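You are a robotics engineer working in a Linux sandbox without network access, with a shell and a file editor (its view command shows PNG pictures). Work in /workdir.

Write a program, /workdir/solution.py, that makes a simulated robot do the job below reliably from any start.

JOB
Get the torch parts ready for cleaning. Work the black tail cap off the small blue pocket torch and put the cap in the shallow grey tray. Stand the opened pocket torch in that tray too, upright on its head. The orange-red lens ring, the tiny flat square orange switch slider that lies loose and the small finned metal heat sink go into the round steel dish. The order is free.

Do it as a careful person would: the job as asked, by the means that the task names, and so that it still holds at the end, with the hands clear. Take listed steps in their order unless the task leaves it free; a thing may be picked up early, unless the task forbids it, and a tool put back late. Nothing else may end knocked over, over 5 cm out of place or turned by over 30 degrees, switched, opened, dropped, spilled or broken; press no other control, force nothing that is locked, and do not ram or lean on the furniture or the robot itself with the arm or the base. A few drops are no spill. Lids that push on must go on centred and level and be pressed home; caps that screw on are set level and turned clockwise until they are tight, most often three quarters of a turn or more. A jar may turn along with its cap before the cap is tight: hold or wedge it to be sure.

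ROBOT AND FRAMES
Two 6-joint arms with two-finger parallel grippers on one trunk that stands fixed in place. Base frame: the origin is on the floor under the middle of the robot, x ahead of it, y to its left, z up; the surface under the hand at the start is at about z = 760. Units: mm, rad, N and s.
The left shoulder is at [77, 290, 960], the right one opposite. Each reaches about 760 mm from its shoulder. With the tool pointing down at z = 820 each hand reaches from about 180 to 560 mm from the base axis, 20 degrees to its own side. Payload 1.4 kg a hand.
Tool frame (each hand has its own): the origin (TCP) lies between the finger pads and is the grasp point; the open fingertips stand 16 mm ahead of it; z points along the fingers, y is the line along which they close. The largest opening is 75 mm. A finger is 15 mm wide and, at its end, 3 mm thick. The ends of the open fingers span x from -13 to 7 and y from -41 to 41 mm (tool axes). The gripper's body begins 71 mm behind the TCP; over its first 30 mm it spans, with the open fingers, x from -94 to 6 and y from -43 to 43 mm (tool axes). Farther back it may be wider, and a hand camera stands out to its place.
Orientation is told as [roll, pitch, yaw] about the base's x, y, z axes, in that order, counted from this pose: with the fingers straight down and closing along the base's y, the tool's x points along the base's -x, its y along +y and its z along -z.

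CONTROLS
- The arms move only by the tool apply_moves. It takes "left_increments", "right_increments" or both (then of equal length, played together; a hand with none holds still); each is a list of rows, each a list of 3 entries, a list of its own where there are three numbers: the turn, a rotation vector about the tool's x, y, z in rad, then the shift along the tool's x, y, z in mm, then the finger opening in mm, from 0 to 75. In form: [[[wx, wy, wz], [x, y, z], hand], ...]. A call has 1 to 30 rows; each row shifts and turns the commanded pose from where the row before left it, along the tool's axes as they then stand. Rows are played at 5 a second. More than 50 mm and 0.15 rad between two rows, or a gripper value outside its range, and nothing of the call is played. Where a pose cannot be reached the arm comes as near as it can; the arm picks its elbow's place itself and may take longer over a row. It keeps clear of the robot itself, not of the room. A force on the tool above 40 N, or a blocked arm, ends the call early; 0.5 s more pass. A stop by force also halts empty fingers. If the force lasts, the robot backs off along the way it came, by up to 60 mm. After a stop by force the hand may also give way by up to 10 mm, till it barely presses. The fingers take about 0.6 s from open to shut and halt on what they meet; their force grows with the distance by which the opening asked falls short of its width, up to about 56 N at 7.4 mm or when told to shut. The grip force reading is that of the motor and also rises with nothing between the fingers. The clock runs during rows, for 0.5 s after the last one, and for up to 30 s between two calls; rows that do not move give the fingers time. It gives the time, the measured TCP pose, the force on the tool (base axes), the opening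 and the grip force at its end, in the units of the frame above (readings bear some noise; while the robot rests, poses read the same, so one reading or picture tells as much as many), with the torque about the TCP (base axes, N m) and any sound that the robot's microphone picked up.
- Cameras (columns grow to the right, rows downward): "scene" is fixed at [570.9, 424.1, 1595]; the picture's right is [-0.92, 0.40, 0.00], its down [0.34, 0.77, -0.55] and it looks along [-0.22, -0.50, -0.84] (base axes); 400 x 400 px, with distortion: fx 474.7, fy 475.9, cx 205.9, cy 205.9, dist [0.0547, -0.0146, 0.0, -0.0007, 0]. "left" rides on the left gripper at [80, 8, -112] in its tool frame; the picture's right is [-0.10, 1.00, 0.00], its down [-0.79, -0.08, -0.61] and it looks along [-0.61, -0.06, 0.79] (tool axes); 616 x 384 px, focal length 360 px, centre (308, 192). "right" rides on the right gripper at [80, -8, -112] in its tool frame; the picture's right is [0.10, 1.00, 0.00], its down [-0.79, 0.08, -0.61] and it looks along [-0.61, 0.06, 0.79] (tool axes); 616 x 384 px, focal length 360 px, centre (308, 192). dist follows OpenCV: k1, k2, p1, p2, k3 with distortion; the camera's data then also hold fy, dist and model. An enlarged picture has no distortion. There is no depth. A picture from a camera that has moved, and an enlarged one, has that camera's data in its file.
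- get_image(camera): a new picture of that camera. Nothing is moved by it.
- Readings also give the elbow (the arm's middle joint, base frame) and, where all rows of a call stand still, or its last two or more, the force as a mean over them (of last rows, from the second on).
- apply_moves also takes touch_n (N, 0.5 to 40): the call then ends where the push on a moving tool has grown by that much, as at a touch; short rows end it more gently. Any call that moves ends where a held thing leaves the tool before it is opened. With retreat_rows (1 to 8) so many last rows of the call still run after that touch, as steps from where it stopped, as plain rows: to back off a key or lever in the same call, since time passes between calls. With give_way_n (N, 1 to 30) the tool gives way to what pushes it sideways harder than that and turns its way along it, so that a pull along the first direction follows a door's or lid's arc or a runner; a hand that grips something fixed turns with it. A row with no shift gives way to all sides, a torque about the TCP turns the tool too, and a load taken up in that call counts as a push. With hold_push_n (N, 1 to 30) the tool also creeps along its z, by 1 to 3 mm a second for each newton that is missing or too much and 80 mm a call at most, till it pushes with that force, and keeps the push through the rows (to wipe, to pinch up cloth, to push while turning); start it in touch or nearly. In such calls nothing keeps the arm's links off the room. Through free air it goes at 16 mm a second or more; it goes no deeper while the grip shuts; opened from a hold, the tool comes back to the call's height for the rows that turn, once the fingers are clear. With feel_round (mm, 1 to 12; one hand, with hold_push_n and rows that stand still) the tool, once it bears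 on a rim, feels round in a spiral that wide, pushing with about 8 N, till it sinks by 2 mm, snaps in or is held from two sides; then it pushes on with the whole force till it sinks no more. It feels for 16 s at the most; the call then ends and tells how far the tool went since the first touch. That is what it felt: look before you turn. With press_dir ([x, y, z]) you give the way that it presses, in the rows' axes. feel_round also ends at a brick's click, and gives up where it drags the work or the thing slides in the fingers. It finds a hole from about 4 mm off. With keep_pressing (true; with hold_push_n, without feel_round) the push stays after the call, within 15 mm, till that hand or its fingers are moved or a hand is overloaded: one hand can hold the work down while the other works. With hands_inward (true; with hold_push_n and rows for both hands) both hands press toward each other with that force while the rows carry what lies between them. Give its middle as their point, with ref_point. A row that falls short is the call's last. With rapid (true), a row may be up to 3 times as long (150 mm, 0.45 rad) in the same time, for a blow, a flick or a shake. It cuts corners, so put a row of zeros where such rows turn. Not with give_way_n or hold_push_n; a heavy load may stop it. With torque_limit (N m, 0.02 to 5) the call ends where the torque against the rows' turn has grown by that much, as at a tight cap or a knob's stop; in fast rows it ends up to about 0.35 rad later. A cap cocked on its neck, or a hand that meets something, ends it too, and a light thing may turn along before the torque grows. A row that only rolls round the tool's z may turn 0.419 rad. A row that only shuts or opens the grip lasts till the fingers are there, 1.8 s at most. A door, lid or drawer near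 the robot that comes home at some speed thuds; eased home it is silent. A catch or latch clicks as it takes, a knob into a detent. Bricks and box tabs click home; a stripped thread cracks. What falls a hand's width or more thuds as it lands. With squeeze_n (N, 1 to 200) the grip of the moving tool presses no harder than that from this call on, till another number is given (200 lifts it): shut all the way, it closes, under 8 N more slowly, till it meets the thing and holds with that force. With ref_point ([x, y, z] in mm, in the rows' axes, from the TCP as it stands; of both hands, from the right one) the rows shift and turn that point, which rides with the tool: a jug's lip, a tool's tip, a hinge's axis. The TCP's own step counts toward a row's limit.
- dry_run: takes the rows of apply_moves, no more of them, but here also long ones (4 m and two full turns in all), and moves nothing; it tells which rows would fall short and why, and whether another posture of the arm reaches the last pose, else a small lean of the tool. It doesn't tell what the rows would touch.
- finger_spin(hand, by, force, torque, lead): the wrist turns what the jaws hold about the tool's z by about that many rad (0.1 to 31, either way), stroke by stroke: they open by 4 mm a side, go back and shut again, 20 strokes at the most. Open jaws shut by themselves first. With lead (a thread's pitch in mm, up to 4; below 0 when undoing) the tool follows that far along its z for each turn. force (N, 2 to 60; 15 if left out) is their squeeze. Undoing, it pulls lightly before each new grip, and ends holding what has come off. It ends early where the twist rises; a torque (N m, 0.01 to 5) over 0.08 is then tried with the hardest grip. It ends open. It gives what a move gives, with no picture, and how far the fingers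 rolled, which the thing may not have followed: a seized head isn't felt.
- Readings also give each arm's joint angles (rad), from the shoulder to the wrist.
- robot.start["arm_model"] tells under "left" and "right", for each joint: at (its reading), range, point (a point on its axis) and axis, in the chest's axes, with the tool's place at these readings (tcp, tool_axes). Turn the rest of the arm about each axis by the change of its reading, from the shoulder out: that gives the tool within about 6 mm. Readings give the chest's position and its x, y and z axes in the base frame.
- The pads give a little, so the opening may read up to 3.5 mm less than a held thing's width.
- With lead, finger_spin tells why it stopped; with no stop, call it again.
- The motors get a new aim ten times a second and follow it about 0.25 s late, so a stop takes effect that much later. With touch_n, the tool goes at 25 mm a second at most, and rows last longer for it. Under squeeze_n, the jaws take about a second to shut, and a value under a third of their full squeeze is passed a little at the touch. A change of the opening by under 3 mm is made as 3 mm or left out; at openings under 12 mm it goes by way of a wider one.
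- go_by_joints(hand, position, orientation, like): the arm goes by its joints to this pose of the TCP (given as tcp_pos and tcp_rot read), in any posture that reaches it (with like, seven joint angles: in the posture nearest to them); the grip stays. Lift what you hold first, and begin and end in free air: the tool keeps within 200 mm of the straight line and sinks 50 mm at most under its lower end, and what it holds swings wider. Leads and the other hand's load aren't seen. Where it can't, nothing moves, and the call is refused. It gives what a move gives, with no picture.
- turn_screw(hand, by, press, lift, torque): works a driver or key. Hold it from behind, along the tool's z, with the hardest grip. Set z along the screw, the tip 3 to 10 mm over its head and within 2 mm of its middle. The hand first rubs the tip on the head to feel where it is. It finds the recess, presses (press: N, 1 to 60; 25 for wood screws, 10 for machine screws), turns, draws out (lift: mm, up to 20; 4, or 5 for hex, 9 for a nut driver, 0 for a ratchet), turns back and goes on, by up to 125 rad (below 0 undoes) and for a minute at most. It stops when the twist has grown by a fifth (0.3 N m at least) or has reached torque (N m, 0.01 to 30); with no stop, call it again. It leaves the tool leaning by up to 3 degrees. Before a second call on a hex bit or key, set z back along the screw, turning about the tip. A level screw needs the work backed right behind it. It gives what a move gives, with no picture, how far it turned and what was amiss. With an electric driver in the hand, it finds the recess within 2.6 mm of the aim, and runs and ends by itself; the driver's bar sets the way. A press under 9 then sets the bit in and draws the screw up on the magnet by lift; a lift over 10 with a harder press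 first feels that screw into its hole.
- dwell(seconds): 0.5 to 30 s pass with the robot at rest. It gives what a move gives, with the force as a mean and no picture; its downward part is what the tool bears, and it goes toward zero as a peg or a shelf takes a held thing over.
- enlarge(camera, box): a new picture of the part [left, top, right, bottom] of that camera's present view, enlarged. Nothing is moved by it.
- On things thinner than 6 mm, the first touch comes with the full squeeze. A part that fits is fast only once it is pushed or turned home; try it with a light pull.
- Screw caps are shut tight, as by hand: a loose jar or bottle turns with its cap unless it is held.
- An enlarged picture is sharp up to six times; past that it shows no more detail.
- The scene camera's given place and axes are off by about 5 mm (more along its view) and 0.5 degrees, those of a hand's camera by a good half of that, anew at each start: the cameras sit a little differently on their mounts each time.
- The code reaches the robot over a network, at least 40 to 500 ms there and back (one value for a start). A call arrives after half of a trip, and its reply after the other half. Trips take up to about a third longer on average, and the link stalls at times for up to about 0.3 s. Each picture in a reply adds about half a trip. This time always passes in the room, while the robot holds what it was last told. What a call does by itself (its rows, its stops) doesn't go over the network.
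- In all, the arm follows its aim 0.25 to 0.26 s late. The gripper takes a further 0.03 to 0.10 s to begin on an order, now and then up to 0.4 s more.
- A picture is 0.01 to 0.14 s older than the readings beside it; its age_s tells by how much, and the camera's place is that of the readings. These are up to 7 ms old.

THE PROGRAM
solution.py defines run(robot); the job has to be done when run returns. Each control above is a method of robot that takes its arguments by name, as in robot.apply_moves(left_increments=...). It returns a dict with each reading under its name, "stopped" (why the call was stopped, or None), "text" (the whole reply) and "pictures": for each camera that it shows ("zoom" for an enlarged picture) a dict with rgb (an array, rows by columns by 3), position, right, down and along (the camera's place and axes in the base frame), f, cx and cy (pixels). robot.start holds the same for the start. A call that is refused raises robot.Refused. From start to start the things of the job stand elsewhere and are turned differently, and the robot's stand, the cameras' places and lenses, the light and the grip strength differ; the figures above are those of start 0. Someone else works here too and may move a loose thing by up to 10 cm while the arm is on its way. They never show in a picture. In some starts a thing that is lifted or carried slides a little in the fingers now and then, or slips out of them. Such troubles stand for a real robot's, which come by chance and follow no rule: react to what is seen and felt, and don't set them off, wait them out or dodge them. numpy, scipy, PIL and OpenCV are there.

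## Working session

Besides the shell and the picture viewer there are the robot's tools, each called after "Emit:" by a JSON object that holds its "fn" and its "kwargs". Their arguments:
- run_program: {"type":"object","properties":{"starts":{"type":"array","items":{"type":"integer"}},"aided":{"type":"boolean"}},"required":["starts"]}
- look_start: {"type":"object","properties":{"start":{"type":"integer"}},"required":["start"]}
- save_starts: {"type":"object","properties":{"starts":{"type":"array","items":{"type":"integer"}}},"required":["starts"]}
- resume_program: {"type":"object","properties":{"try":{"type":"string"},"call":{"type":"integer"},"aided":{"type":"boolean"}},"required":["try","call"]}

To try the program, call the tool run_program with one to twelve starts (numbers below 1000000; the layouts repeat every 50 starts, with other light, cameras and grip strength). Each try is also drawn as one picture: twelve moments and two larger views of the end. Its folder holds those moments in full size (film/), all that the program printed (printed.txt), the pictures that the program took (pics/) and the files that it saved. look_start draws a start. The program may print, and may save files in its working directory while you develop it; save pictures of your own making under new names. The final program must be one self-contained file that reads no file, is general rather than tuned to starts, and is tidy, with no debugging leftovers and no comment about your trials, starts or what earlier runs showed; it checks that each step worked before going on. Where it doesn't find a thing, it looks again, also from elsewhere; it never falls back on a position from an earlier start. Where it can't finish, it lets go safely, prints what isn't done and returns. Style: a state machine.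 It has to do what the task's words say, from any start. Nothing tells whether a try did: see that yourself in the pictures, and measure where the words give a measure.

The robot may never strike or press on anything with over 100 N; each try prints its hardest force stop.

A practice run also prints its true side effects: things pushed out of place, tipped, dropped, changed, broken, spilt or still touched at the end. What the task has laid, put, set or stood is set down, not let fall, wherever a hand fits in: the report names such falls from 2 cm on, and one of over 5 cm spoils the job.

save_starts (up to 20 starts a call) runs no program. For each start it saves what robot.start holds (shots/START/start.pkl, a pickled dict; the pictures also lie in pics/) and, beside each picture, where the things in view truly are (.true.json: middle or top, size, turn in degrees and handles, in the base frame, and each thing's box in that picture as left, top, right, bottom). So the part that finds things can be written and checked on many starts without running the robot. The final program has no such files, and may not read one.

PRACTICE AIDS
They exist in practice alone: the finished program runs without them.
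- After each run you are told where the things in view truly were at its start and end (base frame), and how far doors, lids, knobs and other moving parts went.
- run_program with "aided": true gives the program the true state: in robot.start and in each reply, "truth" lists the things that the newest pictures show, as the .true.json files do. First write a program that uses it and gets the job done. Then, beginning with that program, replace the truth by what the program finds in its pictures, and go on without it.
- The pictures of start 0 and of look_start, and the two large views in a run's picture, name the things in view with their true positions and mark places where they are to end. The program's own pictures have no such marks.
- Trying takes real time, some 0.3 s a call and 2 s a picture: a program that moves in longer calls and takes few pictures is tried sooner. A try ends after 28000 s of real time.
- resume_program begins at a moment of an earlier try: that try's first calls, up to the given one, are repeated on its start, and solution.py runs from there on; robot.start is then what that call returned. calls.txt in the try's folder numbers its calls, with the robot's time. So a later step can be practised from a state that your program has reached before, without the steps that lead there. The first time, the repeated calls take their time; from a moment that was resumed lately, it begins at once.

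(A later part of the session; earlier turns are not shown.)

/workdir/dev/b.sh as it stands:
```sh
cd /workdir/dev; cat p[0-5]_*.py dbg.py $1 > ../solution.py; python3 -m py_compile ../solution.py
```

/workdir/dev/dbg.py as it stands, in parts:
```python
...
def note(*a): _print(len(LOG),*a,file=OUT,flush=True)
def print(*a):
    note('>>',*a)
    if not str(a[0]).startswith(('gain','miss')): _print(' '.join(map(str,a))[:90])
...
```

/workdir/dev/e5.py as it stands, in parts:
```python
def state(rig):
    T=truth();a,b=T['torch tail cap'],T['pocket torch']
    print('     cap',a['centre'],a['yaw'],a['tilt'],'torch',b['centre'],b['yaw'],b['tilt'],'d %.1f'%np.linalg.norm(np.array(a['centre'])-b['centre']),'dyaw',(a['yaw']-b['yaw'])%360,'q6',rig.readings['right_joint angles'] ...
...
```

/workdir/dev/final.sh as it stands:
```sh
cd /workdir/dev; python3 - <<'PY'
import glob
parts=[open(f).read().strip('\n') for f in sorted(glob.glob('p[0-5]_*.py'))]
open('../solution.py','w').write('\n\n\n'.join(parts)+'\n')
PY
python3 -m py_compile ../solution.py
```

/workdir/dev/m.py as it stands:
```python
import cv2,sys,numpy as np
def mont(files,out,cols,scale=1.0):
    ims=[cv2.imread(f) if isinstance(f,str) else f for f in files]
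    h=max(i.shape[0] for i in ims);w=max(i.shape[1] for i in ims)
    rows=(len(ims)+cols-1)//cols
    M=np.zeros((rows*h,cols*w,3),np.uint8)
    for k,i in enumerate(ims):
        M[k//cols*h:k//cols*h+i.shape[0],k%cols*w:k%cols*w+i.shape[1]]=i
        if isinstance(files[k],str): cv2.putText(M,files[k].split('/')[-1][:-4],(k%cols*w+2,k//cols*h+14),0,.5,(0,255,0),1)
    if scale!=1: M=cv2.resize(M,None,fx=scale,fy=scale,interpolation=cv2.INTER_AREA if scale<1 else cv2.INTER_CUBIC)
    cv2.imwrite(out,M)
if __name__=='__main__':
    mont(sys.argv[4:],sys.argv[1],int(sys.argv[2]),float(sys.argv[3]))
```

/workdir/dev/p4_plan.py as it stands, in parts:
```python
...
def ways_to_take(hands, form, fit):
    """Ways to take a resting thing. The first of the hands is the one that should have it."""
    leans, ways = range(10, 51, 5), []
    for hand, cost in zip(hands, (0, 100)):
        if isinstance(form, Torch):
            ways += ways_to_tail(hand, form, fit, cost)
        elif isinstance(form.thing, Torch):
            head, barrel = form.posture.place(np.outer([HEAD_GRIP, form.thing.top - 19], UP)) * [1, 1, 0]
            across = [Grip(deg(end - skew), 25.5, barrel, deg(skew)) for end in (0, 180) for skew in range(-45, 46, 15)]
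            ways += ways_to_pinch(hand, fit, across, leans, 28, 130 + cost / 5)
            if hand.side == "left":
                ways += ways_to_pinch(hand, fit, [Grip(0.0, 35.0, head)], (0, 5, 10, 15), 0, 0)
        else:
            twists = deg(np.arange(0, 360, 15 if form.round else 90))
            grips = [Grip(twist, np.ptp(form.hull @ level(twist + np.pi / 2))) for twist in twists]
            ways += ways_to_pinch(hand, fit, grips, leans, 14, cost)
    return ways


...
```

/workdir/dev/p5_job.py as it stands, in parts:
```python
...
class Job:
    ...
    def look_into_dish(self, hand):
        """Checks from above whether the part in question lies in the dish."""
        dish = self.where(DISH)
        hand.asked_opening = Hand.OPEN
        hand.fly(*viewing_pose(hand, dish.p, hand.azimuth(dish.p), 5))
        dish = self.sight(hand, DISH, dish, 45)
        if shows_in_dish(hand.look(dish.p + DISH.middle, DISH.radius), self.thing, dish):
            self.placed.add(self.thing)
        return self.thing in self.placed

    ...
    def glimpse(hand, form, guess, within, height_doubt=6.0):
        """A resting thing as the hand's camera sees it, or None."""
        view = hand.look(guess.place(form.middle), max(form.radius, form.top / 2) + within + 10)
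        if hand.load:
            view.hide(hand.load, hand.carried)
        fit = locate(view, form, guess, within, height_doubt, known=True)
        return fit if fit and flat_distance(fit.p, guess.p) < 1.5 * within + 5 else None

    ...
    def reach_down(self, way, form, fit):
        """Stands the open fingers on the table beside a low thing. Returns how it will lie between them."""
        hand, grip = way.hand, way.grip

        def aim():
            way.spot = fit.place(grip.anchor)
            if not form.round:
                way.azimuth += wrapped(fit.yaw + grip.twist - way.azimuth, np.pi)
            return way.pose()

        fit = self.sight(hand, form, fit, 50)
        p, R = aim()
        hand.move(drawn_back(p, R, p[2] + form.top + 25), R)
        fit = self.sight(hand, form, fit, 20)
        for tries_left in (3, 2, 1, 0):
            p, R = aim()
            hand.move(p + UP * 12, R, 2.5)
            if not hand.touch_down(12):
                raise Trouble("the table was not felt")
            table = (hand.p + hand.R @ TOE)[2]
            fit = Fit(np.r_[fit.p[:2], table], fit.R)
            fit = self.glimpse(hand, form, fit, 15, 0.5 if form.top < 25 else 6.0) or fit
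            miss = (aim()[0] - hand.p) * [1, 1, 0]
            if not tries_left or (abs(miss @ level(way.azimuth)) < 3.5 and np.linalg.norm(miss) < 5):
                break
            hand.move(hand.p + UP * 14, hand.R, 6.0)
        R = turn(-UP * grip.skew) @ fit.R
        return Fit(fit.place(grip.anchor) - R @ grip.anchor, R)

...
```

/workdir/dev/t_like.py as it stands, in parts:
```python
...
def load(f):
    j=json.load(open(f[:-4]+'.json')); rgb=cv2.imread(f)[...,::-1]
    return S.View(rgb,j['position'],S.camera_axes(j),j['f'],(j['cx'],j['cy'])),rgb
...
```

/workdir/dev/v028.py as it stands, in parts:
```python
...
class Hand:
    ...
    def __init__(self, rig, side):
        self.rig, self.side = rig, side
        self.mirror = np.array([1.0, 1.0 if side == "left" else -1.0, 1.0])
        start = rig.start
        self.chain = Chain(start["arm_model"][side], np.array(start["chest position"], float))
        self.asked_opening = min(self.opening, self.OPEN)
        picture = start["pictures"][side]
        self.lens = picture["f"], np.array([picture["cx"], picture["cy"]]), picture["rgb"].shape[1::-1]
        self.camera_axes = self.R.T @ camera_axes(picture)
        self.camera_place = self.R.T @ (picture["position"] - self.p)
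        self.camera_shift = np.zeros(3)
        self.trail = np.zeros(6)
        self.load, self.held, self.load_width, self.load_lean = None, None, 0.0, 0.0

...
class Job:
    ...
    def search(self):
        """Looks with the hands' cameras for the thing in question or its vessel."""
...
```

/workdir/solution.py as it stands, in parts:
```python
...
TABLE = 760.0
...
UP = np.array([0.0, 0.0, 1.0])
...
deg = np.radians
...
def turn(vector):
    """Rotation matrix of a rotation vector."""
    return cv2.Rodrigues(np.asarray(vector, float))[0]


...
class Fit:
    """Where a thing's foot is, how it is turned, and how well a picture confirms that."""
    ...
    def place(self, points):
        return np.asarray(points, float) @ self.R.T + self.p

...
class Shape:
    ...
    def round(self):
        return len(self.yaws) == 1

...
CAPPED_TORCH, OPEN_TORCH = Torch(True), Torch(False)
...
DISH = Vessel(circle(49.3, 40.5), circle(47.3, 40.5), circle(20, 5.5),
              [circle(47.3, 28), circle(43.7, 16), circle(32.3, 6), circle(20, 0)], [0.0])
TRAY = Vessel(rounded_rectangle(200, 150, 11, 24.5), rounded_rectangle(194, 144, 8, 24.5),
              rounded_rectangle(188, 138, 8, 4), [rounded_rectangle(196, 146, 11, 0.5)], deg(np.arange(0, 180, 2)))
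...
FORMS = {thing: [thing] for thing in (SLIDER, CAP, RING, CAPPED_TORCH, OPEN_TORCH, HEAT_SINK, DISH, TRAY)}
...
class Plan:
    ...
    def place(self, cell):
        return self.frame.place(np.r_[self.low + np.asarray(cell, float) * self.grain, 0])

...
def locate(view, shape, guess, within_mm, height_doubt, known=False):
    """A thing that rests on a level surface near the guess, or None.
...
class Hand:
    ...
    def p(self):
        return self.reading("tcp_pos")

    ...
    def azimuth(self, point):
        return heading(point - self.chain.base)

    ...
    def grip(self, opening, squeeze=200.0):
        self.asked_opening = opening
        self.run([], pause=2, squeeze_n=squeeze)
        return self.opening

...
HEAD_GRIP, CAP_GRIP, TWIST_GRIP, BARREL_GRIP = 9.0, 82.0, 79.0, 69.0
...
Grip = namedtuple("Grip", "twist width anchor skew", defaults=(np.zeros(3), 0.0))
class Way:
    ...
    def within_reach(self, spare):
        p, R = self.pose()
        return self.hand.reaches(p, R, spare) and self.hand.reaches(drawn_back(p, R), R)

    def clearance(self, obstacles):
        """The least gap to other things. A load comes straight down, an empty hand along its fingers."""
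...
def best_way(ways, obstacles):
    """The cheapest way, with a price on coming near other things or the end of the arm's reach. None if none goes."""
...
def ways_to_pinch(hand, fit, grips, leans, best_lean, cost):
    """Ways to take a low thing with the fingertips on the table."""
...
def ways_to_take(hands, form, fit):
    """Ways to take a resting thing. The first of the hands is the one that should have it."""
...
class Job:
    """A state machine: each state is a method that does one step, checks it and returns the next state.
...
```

```bash
cd /workdir/dev; cat > t_far.py <<'EOF'
import sys,pickle,glob,json; sys.path.insert(0,'/workdir')
from solution import *
import solution as S
from t_like import load
class R: start=pickle.load(open('/workdir/shots/120/start.pkl','rb')); Refused=KeyError
j=Job(R); form=FORMS[CAPPED_TORCH][1]
# where the torch lay
for f in sorted(glob.glob('/workdir/runs/028_start120/pics/*_zoom.png'))[-22:]:
    v,_=load(f); fit=locate(v,form,Fit([665,33,TABLE]),40,0.3)
    if fit and fit.shown>.9: print(f[-12:],fit.p.round(),round(np.degrees(fit.yaw)),round(fit.support,2)); lie=fit; break
def extra(fit):
    head=form.posture.place(UP*HEAD_GRIP)*[1,1,0]
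    g=[Grip(deg(-s),35.0,head,deg(s)) for s in range(-45,46,15)]
    return [w for h in j.hands for w in ways_to_pinch(h,fit,g,(40,45,50),40,200)]
obs=[(DISH,Fit([592,94,TABLE])),(TRAY,Fit([546,-179,TABLE],turn(UP*deg(175))))]
w=best_way(ways_to_take(j.hands[::-1],form,lie)+extra(lie),obs)
print(w and (w.hand.side,w.spot.round(),np.degrees([w.azimuth,w.azimuth-w.hand.azimuth(w.spot),w.lean,w.grip.skew]).round(),w.clearance(obs),w.within_reach(28)))
for x in (600,630,660,690):
    row=[]
    for y in (-100,0,100):
        a=b=0
        for yaw in range(0,360,45):
            fit=Fit([x,y,TABLE],turn(UP*deg(yaw)))
            o=best_way(ways_to_take(j.hands[::-1],form,fit),[]) is not None
            a+=o; b+=o or best_way(extra(fit),[]) is not None
        row.append((a,b))
    print(x,row)
EOF
time python3 t_far.py
```

```text
269_zoom.png [670.  17. 760.] 67 0.68
('right', array([657., -13., 760.]), array([22., -4., 50., 45.]), np.float64(2.2517879009918715), True)
600 [(8, 8), (8, 8), (8, 8)]
630 [(8, 8), (8, 8), (8, 8)]
660 [(8, 8), (5, 8), (8, 8)]
690 [(6, 8), (3, 6), (6, 8)]
real	4m51.510s
user	4m58.584s
sys	0m0.048s
```

```bash
cd /workdir/dev; python3 - <<'EOF'
p=open('p4_plan.py').read()
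old='''            ways += ways_to_pinch(hand, fit, across, leans, 28, 130 + cost / 5)
'''
new=old+'''            far_off = [Grip(deg(-skew), 35.0, head, deg(skew)) for skew in range(-45, 46, 15)]
            ways += ways_to_pinch(hand, fit, far_off, (40, 45, 50), 40, 250)
'''
assert old in p
open('p4_plan.py','w').write(p.replace(old,new))
import pickle
s=pickle.load(open('/workdir/shots/120/start.pkl','rb'))
open('e40.py','w').write('''

# ======== DEV ONLY: resume shim
ARM=%r
_run2=run
def run(robot):
    class P:
        def __getattr__(self,n): return getattr(robot,n)
    p=P(); s=dict(robot.start); s.setdefault('arm_model',ARM)
    s['pictures']={c:robot.get_image(camera=c)['pictures'][c] for c in ('scene','left','right')}
    p.start=s
    _run2(p)
'''%s['arm_model'])
EOF
sh b.sh e40.py; sed -n 32,45p ../runs/028_start120/calls.txt | tr '\n' ';'; cat tr.sh
```

```text
32 57.3 s apply_moves;33 62.8 s apply_moves;34 62.9 s get_image;35 63.2 s enlarge;36 63.4 s enlarge;37 63.7 s enlarge;38 63.9 s enlarge;39 64.2 s enlarge;40 64.5 s enlarge;41 71.0 s enlarge;42 74.3 s enlarge;43 77.8 s enlarge;44 81.1 s enlarge;45 84.4 s enlarge;# usage: tr.sh run start [from to]
grep -v '^[0-9]*     [lr] ' /workdir/runs/$(printf %03d $1)_start$2/trace.txt | awk -v a=${3:-0} -v b=${4:-99999} '$1>=a&&$1<=b' | sed 's/array//g; s/[][(),'"'"']//g; s/  */ /g' | cut -c1-150
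```

Emit:
{"fn": "resume_program", "kwargs": {"try": "028_start120", "call": 33}}

```text
start 120: the program ran to its end; ended at 564 s after 324 calls; force stops 0; side effects: none; picture: runs/030_start120/film.png
truly, at the start (base frame, mm): pocket torch middle [615.0, -43.0, 798.0], turned 155.0 degrees; parts tray top [546.0, -179.0, 764.0], turned 175.0 degrees; lens ring middle [404.0, -19.0, 765.0], turned -95.0 degrees; steel dish middle [592.0, 94.0, 781.0], turned 102.0 degrees; switch cap middle [386.0, 136.0, 761.0], turned 166.0 degrees; used heat sink middle [376.0, 291.0, 766.0], turned -80.0 degrees; torch tail cap middle [615.0, -43.0, 844.0], turned 155.0 degrees; pocket torch switch middle [621.0, -29.0, 802.0], slid to -0.0 (shut 0.0, open 6.0); parts tray middle [546.0, -179.0, 772.0], turned 175.0 degrees; treble knob middle [699.0, 102.0, 771.0], turned to 50.0 degrees (shut -135.0, open 135.0); bass knob middle [704.0, 83.0, 771.0], turned to -0.0 degrees (shut -135.0, open 135.0)
truly, at the end (base frame, mm): pocket torch middle [598.0, -177.0, 802.0], turned 99.0 degrees; parts tray top [549.0, -186.0, 764.0], turned 176.0 degrees; lens ring middle [604.0, 81.0, 788.0], turned -67.0 degrees; steel dish middle [594.0, 91.0, 781.0], turned 101.0 degrees; used heat sink middle [603.0, 85.0, 776.0], turned -114.0 degrees; torch tail cap middle [502.0, -184.0, 772.0], turned 100.0 degrees; sponge middle [520.0, 650.0, 776.0]; parts tray middle [549.0, -186.0, 772.0], turned 176.0 degrees
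truly, parts that move: pocket torch switch slides from 0 (shut) to 6 (open) mm: -0 at the start, -0 to -0 on the way, -0 at the end; treble knob turns from -135 (shut) to 135 (open) degrees: 50 at the start, 50 to 50 on the way, 50 at the end; bass knob turns from -135 (shut) to 135 (open) degrees: -0 at the start, -0 to -0 on the way, 0 at the end; volume knob turns from 0 (shut) to 270 (open) degrees: 70 at the start, 70 to 70 on the way, 70 at the end; red clip jaw turns from 0 (shut) to 14 (open) degrees: -0 at the start, -0 to -0 on the way, -0 at the end; torch slide switch slides from 0 (shut) to 4 (open) mm: 0 at the start, 0 to 0 on the way, 0 at the end
```

```bash
cd /workdir; sh dev/tr.sh 30 120 | grep -E '==|way|>>|indish' | head -n 50; ls runs | tail -n 3
```

```text
0 == prepare pocket torch
2 == survey pocket torch
30 == take pocket torch
30 way right 656.4 -13.3 760. az 21 -4 lean 50 op 75 gap -0 35 45
44 == lay_aside pocket torch
44 way right 480. 60. 760. az 11 -30 lean 50 op 66 gap 9 None
52 == survey pocket torch
66 == take pocket torch
66 way left 467.7 36.9 759.9 az 42 74 lean 10 op 60 gap 22 35 0
79 == face_cap pocket torch
87 == twist_cap pocket torch
104 == pull_cap pocket torch
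108 == twist_cap pocket torch
115 == pull_cap pocket torch
119 == twist_cap pocket torch
127 == pull_cap pocket torch
131 == put tail cap
131 way right 508.1 -190.5 764. az 14 0 lean 10 op 44 gap 29 None
143 == take_barrel opened pocket torch
143 way right 597.9 -196.7 764. az 11 0 lean 30 op 60 gap 39 None
156 == put opened pocket torch
156 way right 597.9 -196.7 764. az 11 0 lean 30 op 59 gap 34 None
172 == survey opened pocket torch
187 == take switch slider
187 way left 397.7 111.9 759.9 az -22 7 lean 15 op 34 gap 71 9 0
198 == put switch slider
198 way left 604.8 70.9 766.5 az -23 0 lean 35 op 17 gap 14 None
213 indish the switch slider True
213 == survey switch slider
228 == take heat sink
228 way left 389.8 259.7 760. az 10 17 lean 15 op 47 gap 84 22 0
239 == put heat sink
239 way left 599.8 74. 766.5 az -23 0 lean 35 op 30 gap 8 None
254 indish the heat sink True
254 == survey heat sink
271 == take lens ring
271 way left 414.5 -37.6 759.8 az -51 -7 lean 15 op 75 gap 51 50 0
286 == put lens ring
286 way left 607.2 70.9 766.5 az -23 0 lean 35 op 58 gap 2 None
302 indish the lens ring True
302 == survey lens ring
319 == finish lens ring
028_start129
028_start37
030_start120
```

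View /workdir/runs/030_start120/film.png

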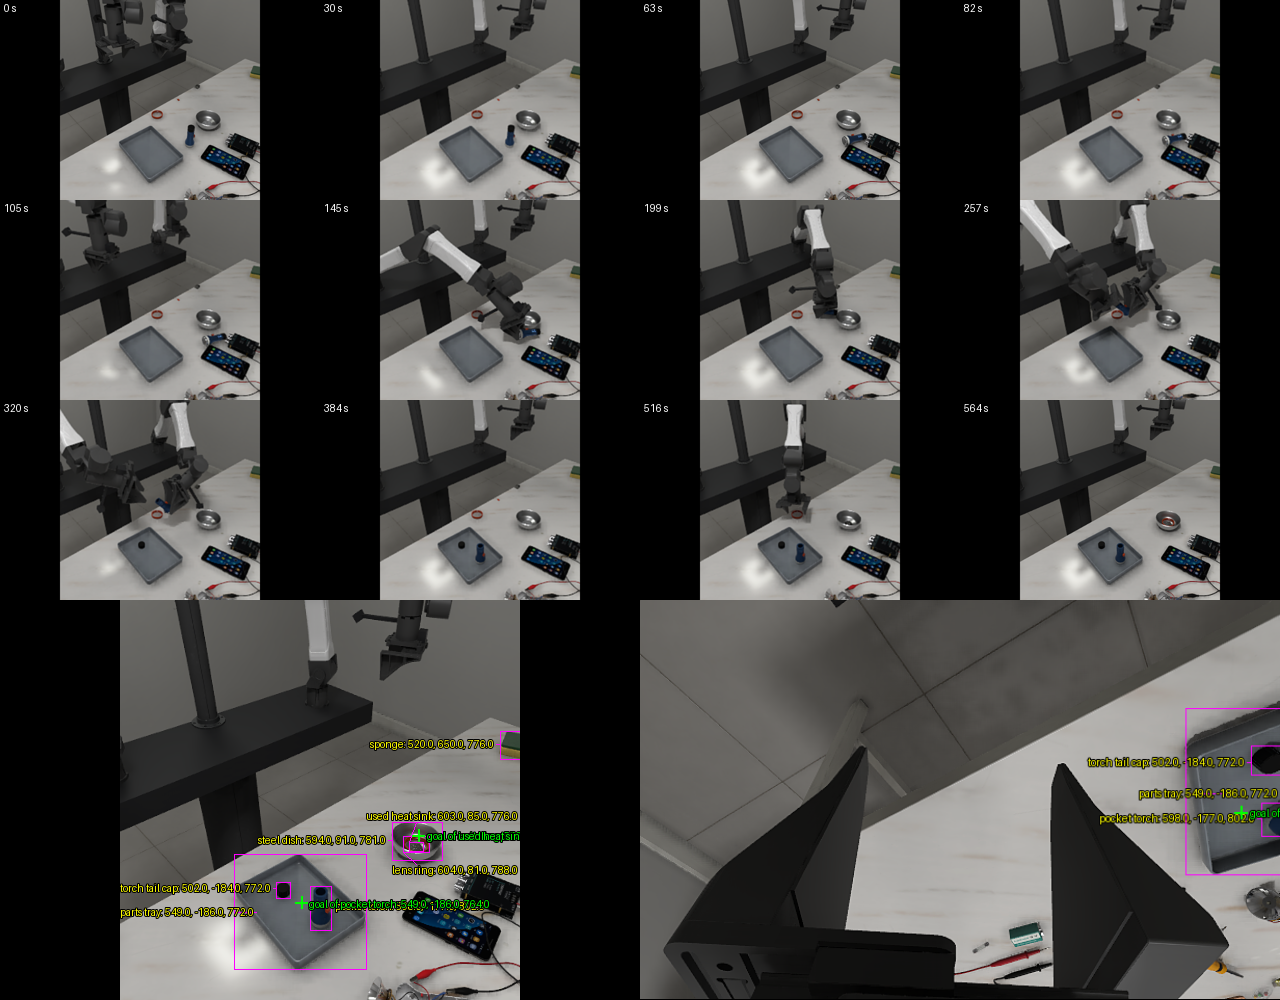

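```bash
cd /workdir/dev; sh final.sh; cat > hp.py <<'EOF'
# hand pictures of a run between scene pictures a and b (indices into the list of scene pictures)
import sys,glob,json,m
d='/workdir/runs/%s/pics/'%sys.argv[1]
sc=sorted(int(f.split('/')[-1].split('_')[0]) for f in glob.glob(d+'*_scene.png')); print(sc)
a,b=int(sys.argv[2]),int(sys.argv[3]); fs=[]
for f in sorted(glob.glob(d+'*.png')):
    n=int(f.split('/')[-1].split('_')[0])
    if sc[a]<=n<=sc[b]:
        j=json.load(open(f[:-4]+'.json'))
        if j['position'][2]<1250 or 'scene' in f: fs.append(f)
m.mont(fs,'/tmp/a.png',int(sys.argv[4]),float(sys.argv[5]))
EOF
python3 hp.py 028_start119 3 6 6 0.5
```

```text
[0, 6, 167, 207, 258, 329, 349, 398, 421]
```

View /tmp/a.png

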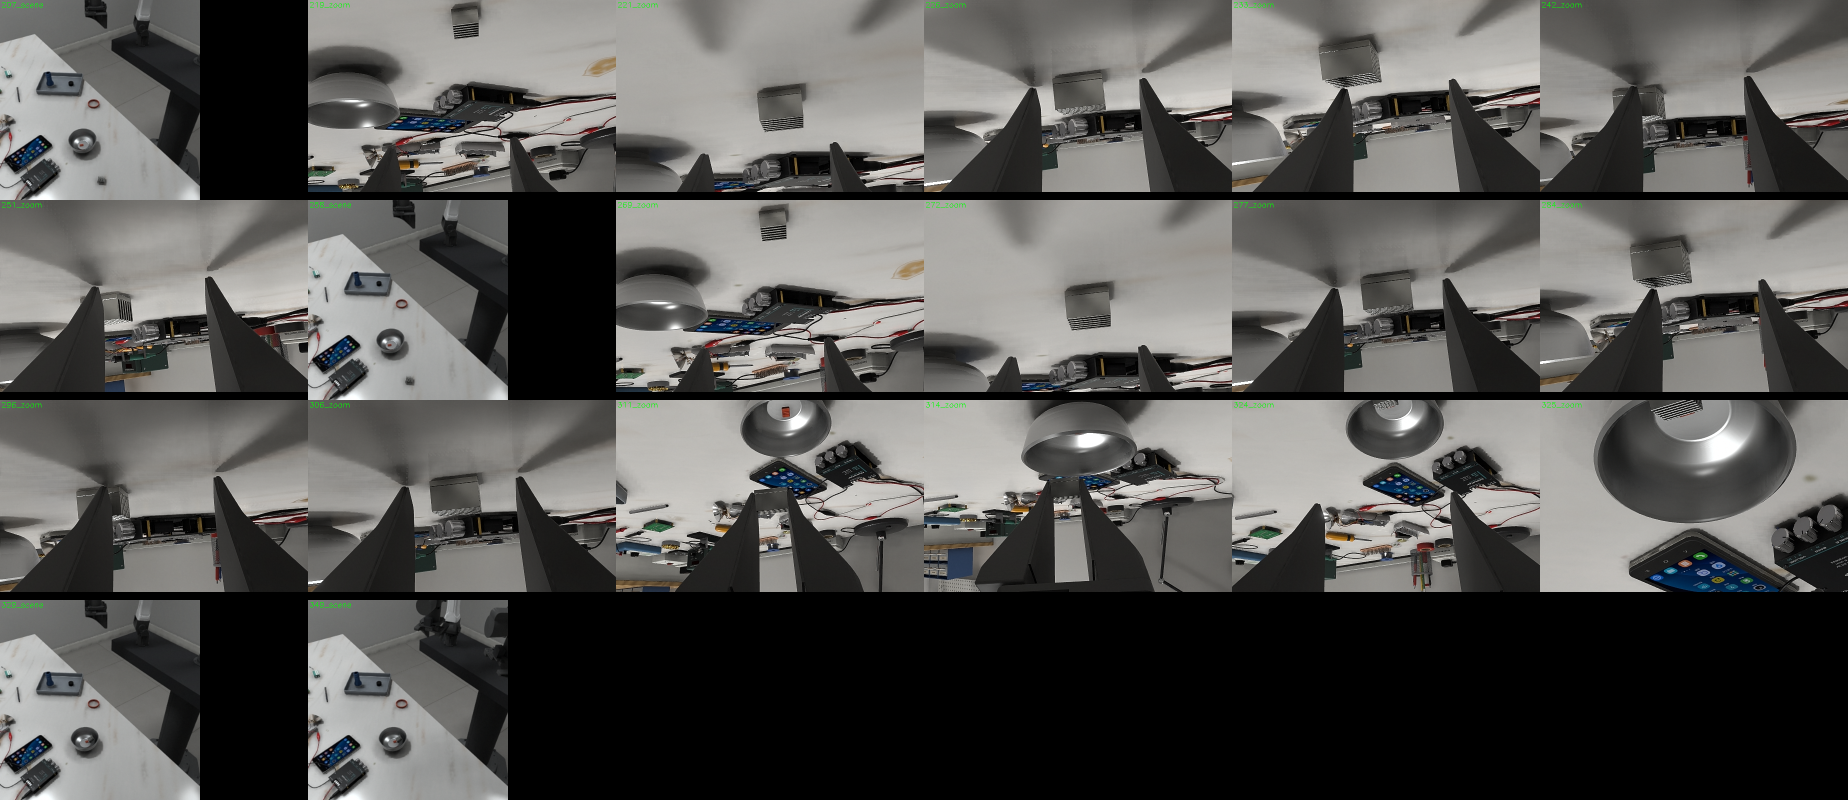

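```bash
cd /workdir/dev; sed -i 's/hand.fly(\*viewing_pose(hand, dish.p, hand.azimuth(dish.p), 5))/hand.fly(*viewing_pose(hand, dish.p, hand.azimuth(dish.p), 25))/' p5_job.py; python3 - <<'EOF'
import pickle
src=open('e40.py').read()
open('e40_t.py','w').write('''

# ======== DEV ONLY: resume shim
_run2=run
def run(robot):
    class P:
        def __getattr__(self,n): return getattr(robot,n)
    p=P(); s=dict(robot.start); note('arm_model' in s)
    s['pictures']={c:robot.get_image(camera=c)['pictures'][c] for c in ('scene','left','right')}
    p.start=s
    _run2(p)
''')
EOF
python3 hp.py 028_start115 2 5 6 0.5; grep -n get_image ../runs/028_start119/calls.txt | cut -d: -f2 | tr '\n' ';'
```

```text
[0, 6, 149, 172, 201, 245, 302, 361]
5 8.9 s get_image;141 218.7 s get_image;178 278.1 s get_image;225 348.9 s get_image;292 448.7 s get_image;311 483.4 s get_image;358 562.2 s get_image;380 599.4 s get_image;
```

View /tmp/a.png

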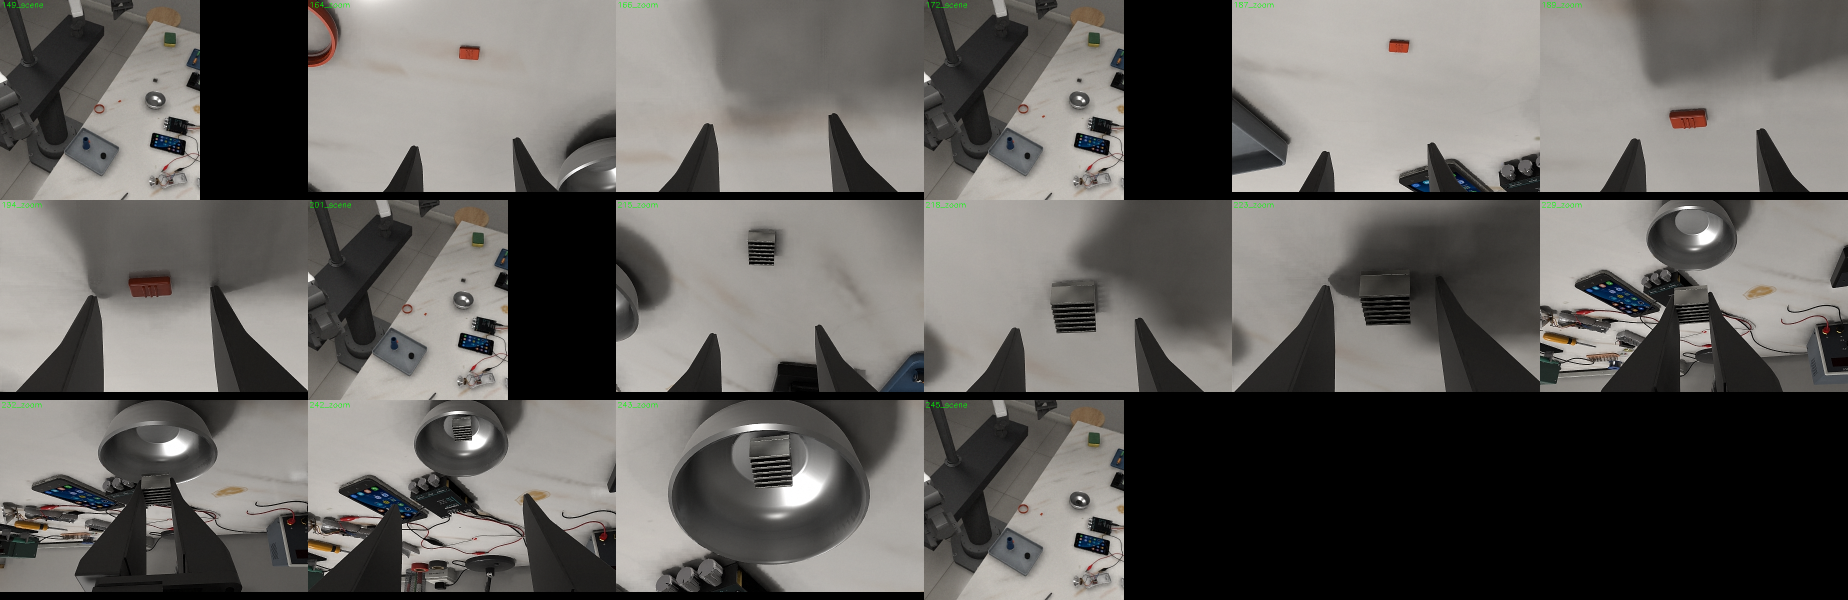

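Emit:
{"fn": "save_starts", "kwargs": {"starts": [119]}}

```text
shots/119: start.pkl, pics/000_scene.true.json, pics/000_right.true.json, pics/000_left.true.json
```

```bash
cd /workdir/dev; cat > mk40.py <<'EOF'
import pickle,sys
s=pickle.load(open('/workdir/shots/%s/start.pkl'%sys.argv[1],'rb'))
open('e40.py','w').write('''

# ======== DEV ONLY: resume shim
ARM=%r
_run2=run
_init=Job.__init__
def init(self,robot):
    _init(self,robot)
    %s
Job.__init__=init
def run(robot):
    class P:
        def __getattr__(self,n): return getattr(robot,n)
    p=P(); s=dict(robot.start); s.setdefault('arm_model',ARM)
    s['pictures']={c:robot.get_image(camera=c)['pictures'][c] for c in ('scene','left','right')}
    p.start=s
    _run2(p)
'''%(s['arm_model'],sys.argv[2] if len(sys.argv)>2 else 'pass'))
EOF
rm e40_t.py; python3 mk40.py 119 "self.torch=OPEN_TORCH; self.open_tasks=lambda: [t for t in (HEAT_SINK,) if not self.is_done(t)]"; sh b.sh e40.py; sed -n 175,178p ../runs/028_start119/calls.txt
```

```text
175 272.1 s enlarge
176 272.6 s enlarge
177 277.9 s apply_moves
178 278.1 s get_image
```

Emit:
{"fn": "resume_program", "kwargs": {"try": "028_start119", "call": 177}}

```text
start 119: the program ran to its end; ended at 388 s after 86 calls; force stops 0; side effects: none; picture: runs/032_start119/film.png
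truly, at the start (base frame, mm): pocket torch middle [572.0, -144.0, 798.0], turned -20.0 degrees; parts tray top [528.0, -351.0, 764.0], turned 141.0 degrees; lens ring middle [475.0, -144.0, 765.0], turned -95.0 degrees; steel dish middle [636.0, 12.0, 781.0], turned 30.0 degrees; switch cap middle [578.0, 179.0, 761.0], turned -35.0 degrees; used heat sink middle [653.0, 171.0, 766.0], turned 136.0 degrees; torch tail cap middle [572.0, -144.0, 844.0], turned -20.0 degrees; pocket torch switch middle [567.0, -158.0, 802.0], slid to -0.0 (shut 0.0, open 6.0); parts tray middle [528.0, -351.0, 772.0], turned 141.0 degrees
truly, at the end (base frame, mm): pocket torch middle [572.0, -372.0, 802.0], turned -46.0 degrees; parts tray top [528.0, -351.0, 764.0], turned 141.0 degrees; lens ring middle [475.0, -144.0, 765.0], turned -95.0 degrees; steel dish middle [618.0, 19.0, 781.0], turned 33.0 degrees; switch cap middle [630.0, 22.0, 768.0], turned -25.0 degrees; used heat sink middle [617.0, 15.0, 775.0], turned 153.0 degrees; torch tail cap middle [487.0, -323.0, 772.0], turned -38.0 degrees; parts tray middle [528.0, -351.0, 772.0], turned 141.0 degrees; sponge middle [570.0, 600.0, 776.0]
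truly, parts that move: pocket torch switch slides from 0 (shut) to 6 (open) mm: -0 at the start, -0 to -0 on the way, -0 at the end; volume knob turns from 0 (shut) to 270 (open) degrees: 70 at the start, 70 to 70 on the way, 70 at the end; bass knob turns from -135 (shut) to 135 (open) degrees: -0 at the start, -0 to -0 on the way, -0 at the end; red clip jaw turns from 0 (shut) to 14 (open) degrees: -0 at the start, -0 to -0 on the way, -0 at the end; treble knob turns from -135 (shut) to 135 (open) degrees: 50 at the start, 50 to 50 on the way, 50 at the end; small black clip jaw turns from 0 (shut) to 14 (open) degrees: -0 at the start, -0 to -0 on the way, -0 at the end
```

```bash
cd /workdir; cut -c1-170 runs/032_start119/trace.txt | sed 's/array//g; s/[][(),'"'"']//g; s/  */ /g' | awk '/== take/{p=1} p' | head -n 75; python3 dev/m.py /tmp/a.png 4 0.7 $(ls runs/032_start119/dbg/*.jpg | grep -E 'sink.jpg|indish' | tail -n 10)
```

```text
12 == take heat sink
12 way left 644.9 165.4 760. az -44 -31 lean 45 op 45 gap 15 20 0
13 l 19 544.7 256.2 894.1 F -7.2 -0.5 -0.1 op 44.7 0.0 294.6 
14 see sink 647.8 169.9 739. d 2.9 4.5 -21. 0. 0. 136 0.78
15 l 8 617.6 200.9 794.2 F -6.0 0.8 1.3 op 44.7 0.1 298.3 
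16 see sink 652.8 171.1 745.1 d 5.1 1.2 6.1 0. 0. 136 0.57
17 l 5 648.2 176.3 774.1 F -6.1 0.6 1.0 op 44.7 0.0 300.9 
18 l 2 652.7 175.6 774.2 F 3.0 0.9 1.6 op 44.7 0.0 302.0 
19 l 5 652.7 175.7 763.9 F -1.8 0.5 3.1 op 44.7 0.4 303.7 push 
20 l 5 652.8 175.7 763.7 F -4.2 0.5 5.0 op 44.7 0.6 305.4 push 
21 see sink 668. 177.9 750.2 d 15.2 6.8 1.3 0. 0. 136 0.48
22 l 2 651.4 176.4 764.9 F 0.0 0.3 -2.9 op 44.7 0.0 307.4 
23 l 2 653.8 175.7 780. F 6.6 -0.5 -1.7 op 44.7 0.0 308.5 
24 l 4 662.3 183. 777.1 F -7.8 -0.1 1.5 op 44.7 0.0 310.0 
25 l 2 661.6 183.1 773.6 F -4.6 0.3 1.3 op 44.7 0.2 311.1 
26 l 5 662.7 183.1 765.2 F -3.5 -0.4 2.9 op 44.7 0.1 312.9 push 
27 l 5 663. 183.1 764.4 F -2.0 0.7 3.3 op 44.7 0.4 314.6 push 
28 see sink 654.3 177.2 749.1 d -13.7 -0.7 -0.6 0. 0. 136 0.51
29 l 2 662.7 181.2 767.4 F 7.9 0.1 -3.3 op 44.7 0.0 316.6 
30 l 2 659.8 183.6 774.4 F 11.8 -1.8 -2.5 op 44.7 0.0 317.7 
31 l 3 652.3 183.8 777.3 F 7.0 -0.7 -1.5 op 44.7 0.1 319.1 
32 l 2 648. 181.4 778. F 5.9 -0.9 -2.3 op 44.7 0.1 320.2 
33 l 2 647.7 184.3 777.5 F -5.0 0.4 1.8 op 44.7 0.1 321.3 
34 l 2 648.4 183.2 774.1 F -0.3 0.2 2.2 op 44.7 0.0 322.4 
35 l 5 648.8 183.5 764.3 F -0.9 0.4 3.6 op 44.7 0.0 324.1 push 
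36 l 5 648.9 183.2 763.6 F -2.5 0.9 4.7 op 44.7 0.3 325.9 push 
37 see sink 675.5 177.5 749.1 d 21.2 0.3 0.3 0. 0. 136 0.54
38 l 2 650.7 184.2 768.5 F -0.5 -0.7 -1.1 op 44.7 0.1 327.9 
39 l 2 654.1 181.8 792.5 F 5.8 0.1 -1.6 op 44.7 0.1 329.0 
40 l 2 649.1 184.8 779.6 F -5.3 0.8 1.3 op 44.7 0.0 330.1 
41 l 5 667.9 181.1 773.9 F -3.9 0.2 0.7 op 44.7 0.1 331.8 
42 l 2 671. 182.9 776.2 F -7.4 -0.3 1.1 op 44.7 0.1 332.9 
43 l 2 671.7 183.2 774.3 F 0.3 -0.6 2.9 op 44.7 0.1 334.1 
44 l 5 669.9 183.5 764.5 F -4.2 0.0 2.3 op 44.7 0.3 335.8 push 
45 l 5 670. 183. 764. F -7.1 0.4 5.6 op 44.7 0.6 337.5 push 
46 see sink 681.7 187.8 752.3 d 6.3 10.3 3.2 0. 0. 131 0.58
47 l 2 673.1 182.7 763.5 F -6.7 -0.1 4.4 op 19.2 26.3 340.6 
48 l 5 654.6 194.3 805.5 F 3.2 -0.6 -1.8 op 19.2 27.1 342.4 
48 == put heat sink
48 way left 620.2 14. 766.5 az -27 0 lean 45 op 28 gap -1 None
49 l 8 596.1 258.1 895.4 F 11.2 -0.7 -0.5 op 19.2 26.6 345.9 
50 l 10 535.7 56.5 924.8 F 3.3 0.3 0.6 op 19.2 26.6 348.6 
51 see dish 624.6 32.6 743.9 d 4.4 18.6 -16.1 3.6 -1.9 0 0.76
52 l 8 616.4 21.5 828.1 F 4.7 -4.3 1.4 op 19.2 26.5 351.5 
53 see dish 630.1 28.9 748.7 d 5.6 -3.7 4.8 2.8 -2.9 0 0.7
54 l 3 619.4 21.2 788.3 F -1.1 -0.2 1.3 op 19.2 26.7 353.4 
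55 l 2 621.7 20.6 777.6 F 1.7 -1.6 2.0 op 19.2 26.4 354.5 
56 l 5 625.1 19. 773.2 F -2.1 1.2 3.7 op 19.2 26.5 356.2 push 
57 l 5 628.9 17.1 772.3 F -3.6 1.2 4.2 op 19.2 26.4 357.9 push 
58 l 2 629.4 17.8 770.2 F -3.3 1.0 2.9 op 28.2 0.1 359.2 
59 l 6 618.8 19.3 810.6 F -0.7 1.1 -2.5 op 28.2 0.1 361.2 
60 l 9 555.3 52.3 896.3 F 4.2 -2.1 -1.5 op 74.7 0.0 363.7 
61 l 6 510.4 68.9 910.7 F 2.1 -1.2 -1.6 op 74.7 0.1 365.7 
62 see dish 614.8 31.2 742.6 d -5.4 17.2 -17.4 3.2 -2.4 0 0.76
63 indish the heat sink True
63 == survey heat sink
64 l 22 235.2 399.4 981.1 F 3.1 1.1 1.0 op 74.7 0.0 372.2 
71 see tray 521.8 -354.4 760. d 16.8 -314.4 0. 0. 0. 142 0.72
71 see dish 609.4 12.8 760. d 104.4 52.8 0. 0. 0. 0 0.82
71 see torch 562.4 -384.3 759.9 d 57.4 -344.3 -0.1 0. -0. 0 0.87
71 see ring 466.2 -151.4 760. d -38.8 -111.4 -0. -0. -0. -2 0.9
72 see sink None
73 see sink None
74 see sink None
75 see sink None
76 see sink None
77 see sink None
78 see sink None
79 see cap 477.2 -333.4 759.8 d -0.8 -2.4 -0.2 -0. -0.1 -1 0.93
80 see slider 618.3 10.1 760. d -0.7 -0.9 -0. 0. -0. 154 0.65
81 see slider 739.4 -79.2 760.1 d 1.4 -3.2 0.1 -0. 0.1 104 0.47
81 == finish heat sink
82 r 2 230.6 -399.5 982.5 F 1.4 -1.2 0.9 op 74.4 0.1 387.1 
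83 l 2 234.2 399.6 980.8 F 2.6 0.0 1.3 op 74.7 0.1 388.2 
```

View /tmp/a.png

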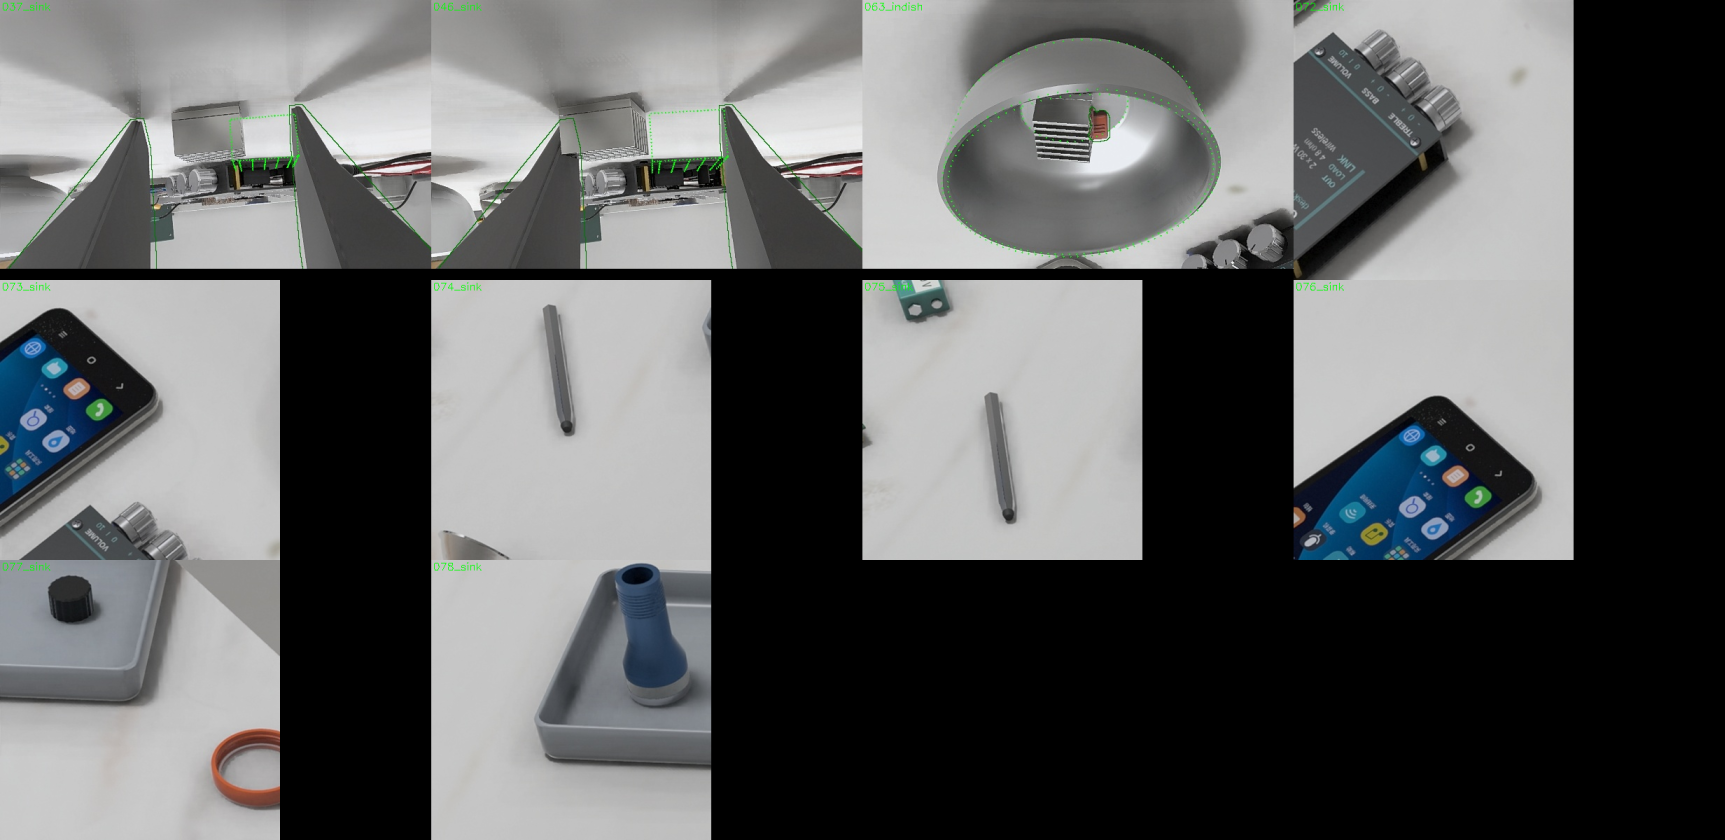

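```bash
cd /workdir; cat > dev/t_last.py <<'EOF'
import glob,re,numpy as np
rows=[]
for f in sorted(glob.glob('/workdir/runs/0[1-3]*/trace.txt')):
    if int(f.split('/')[3][:3])<19: continue
    L=open(f).read().split('\n'); state='';lean=0;k=0;prev=''
    for l in L:
        if '==' in l: state=l.split('==')[1].strip();k=0
        m=re.search(r'lean (\d+)',l)
        if m and ' way' in l: lean=int(m.group(1))
        if state.startswith('take heat') and 'see sink ' in l and 'push' in prev:
            t=re.sub(r"array|[\[\](),']",' ',l).split()
            k+=1
            if 'None' in t: rows.append((lean,k,0,0,0,f.split('/')[3]))
            else: rows.append((lean,k,float(t[-1]),float(t[7]),float(t[8]),f.split('/')[3]))
        prev=l
for lean in sorted({r[0] for r in rows}):
    print(lean,' '.join('%s%.2f/%.0f'%('' if r[1]==1 else '+',r[2],np.hypot(r[3],r[4])) for r in rows if r[0]==lean))
EOF
python3 dev/t_last.py
```

```text
15 0.62/5 +0.61/2 0.49/5 +0.49/2 0.67/5 +0.71/1 0.64/1 0.59/2 0.66/4 +0.63/2 0.48/1 0.69/3 0.70/2 0.61/1 0.55/2 0.72/1 0.64/4 +0.65/1 0.70/3 0.64/2 0.64/5 0.79/1 0.64/1 0.49/5 +0.51/1 0.74/2 0.69/1 0.64/6 +0.68/2 0.50/5 0.67/6 +0.66/1 0.64/5 +0.63/1 0.61/1 0.54/4 0.53/7 +0.50/2 0.71/1 0.66/1 0.79/1 0.66/1 0.74/0 +0.73/2 0.60/1 0.70/3 0.76/3 0.72/1 0.46/2
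20 0.62/3
25 0.73/0
30 0.74/1 0.51/1
40 0.47/3
45 0.50/1 0.48/17 +0.51/14 +0.54/21 +0.58/12
```

```bash
cd /workdir/dev; python3 - <<'EOF'
j=open('p5_job.py').read()
old='''            fit = self.glimpse(hand, form, fit, 15, 0.5 if form.top < 25 else 6.0) or fit
'''
new='''            if form.channel != "any" or way.lean < deg(38):  # seen flatter, bare edges merge with what lies behind
                fit = self.glimpse(hand, form, fit, 15, 0.5 if form.top < 25 else 6.0) or fit
'''
assert old in j
open('p5_job.py','w').write(j.replace(old,new))
EOF
sh final.sh; awk 'length>120' ../solution.py; cp ../solution.py v033.py
```

```text
(no output)
```

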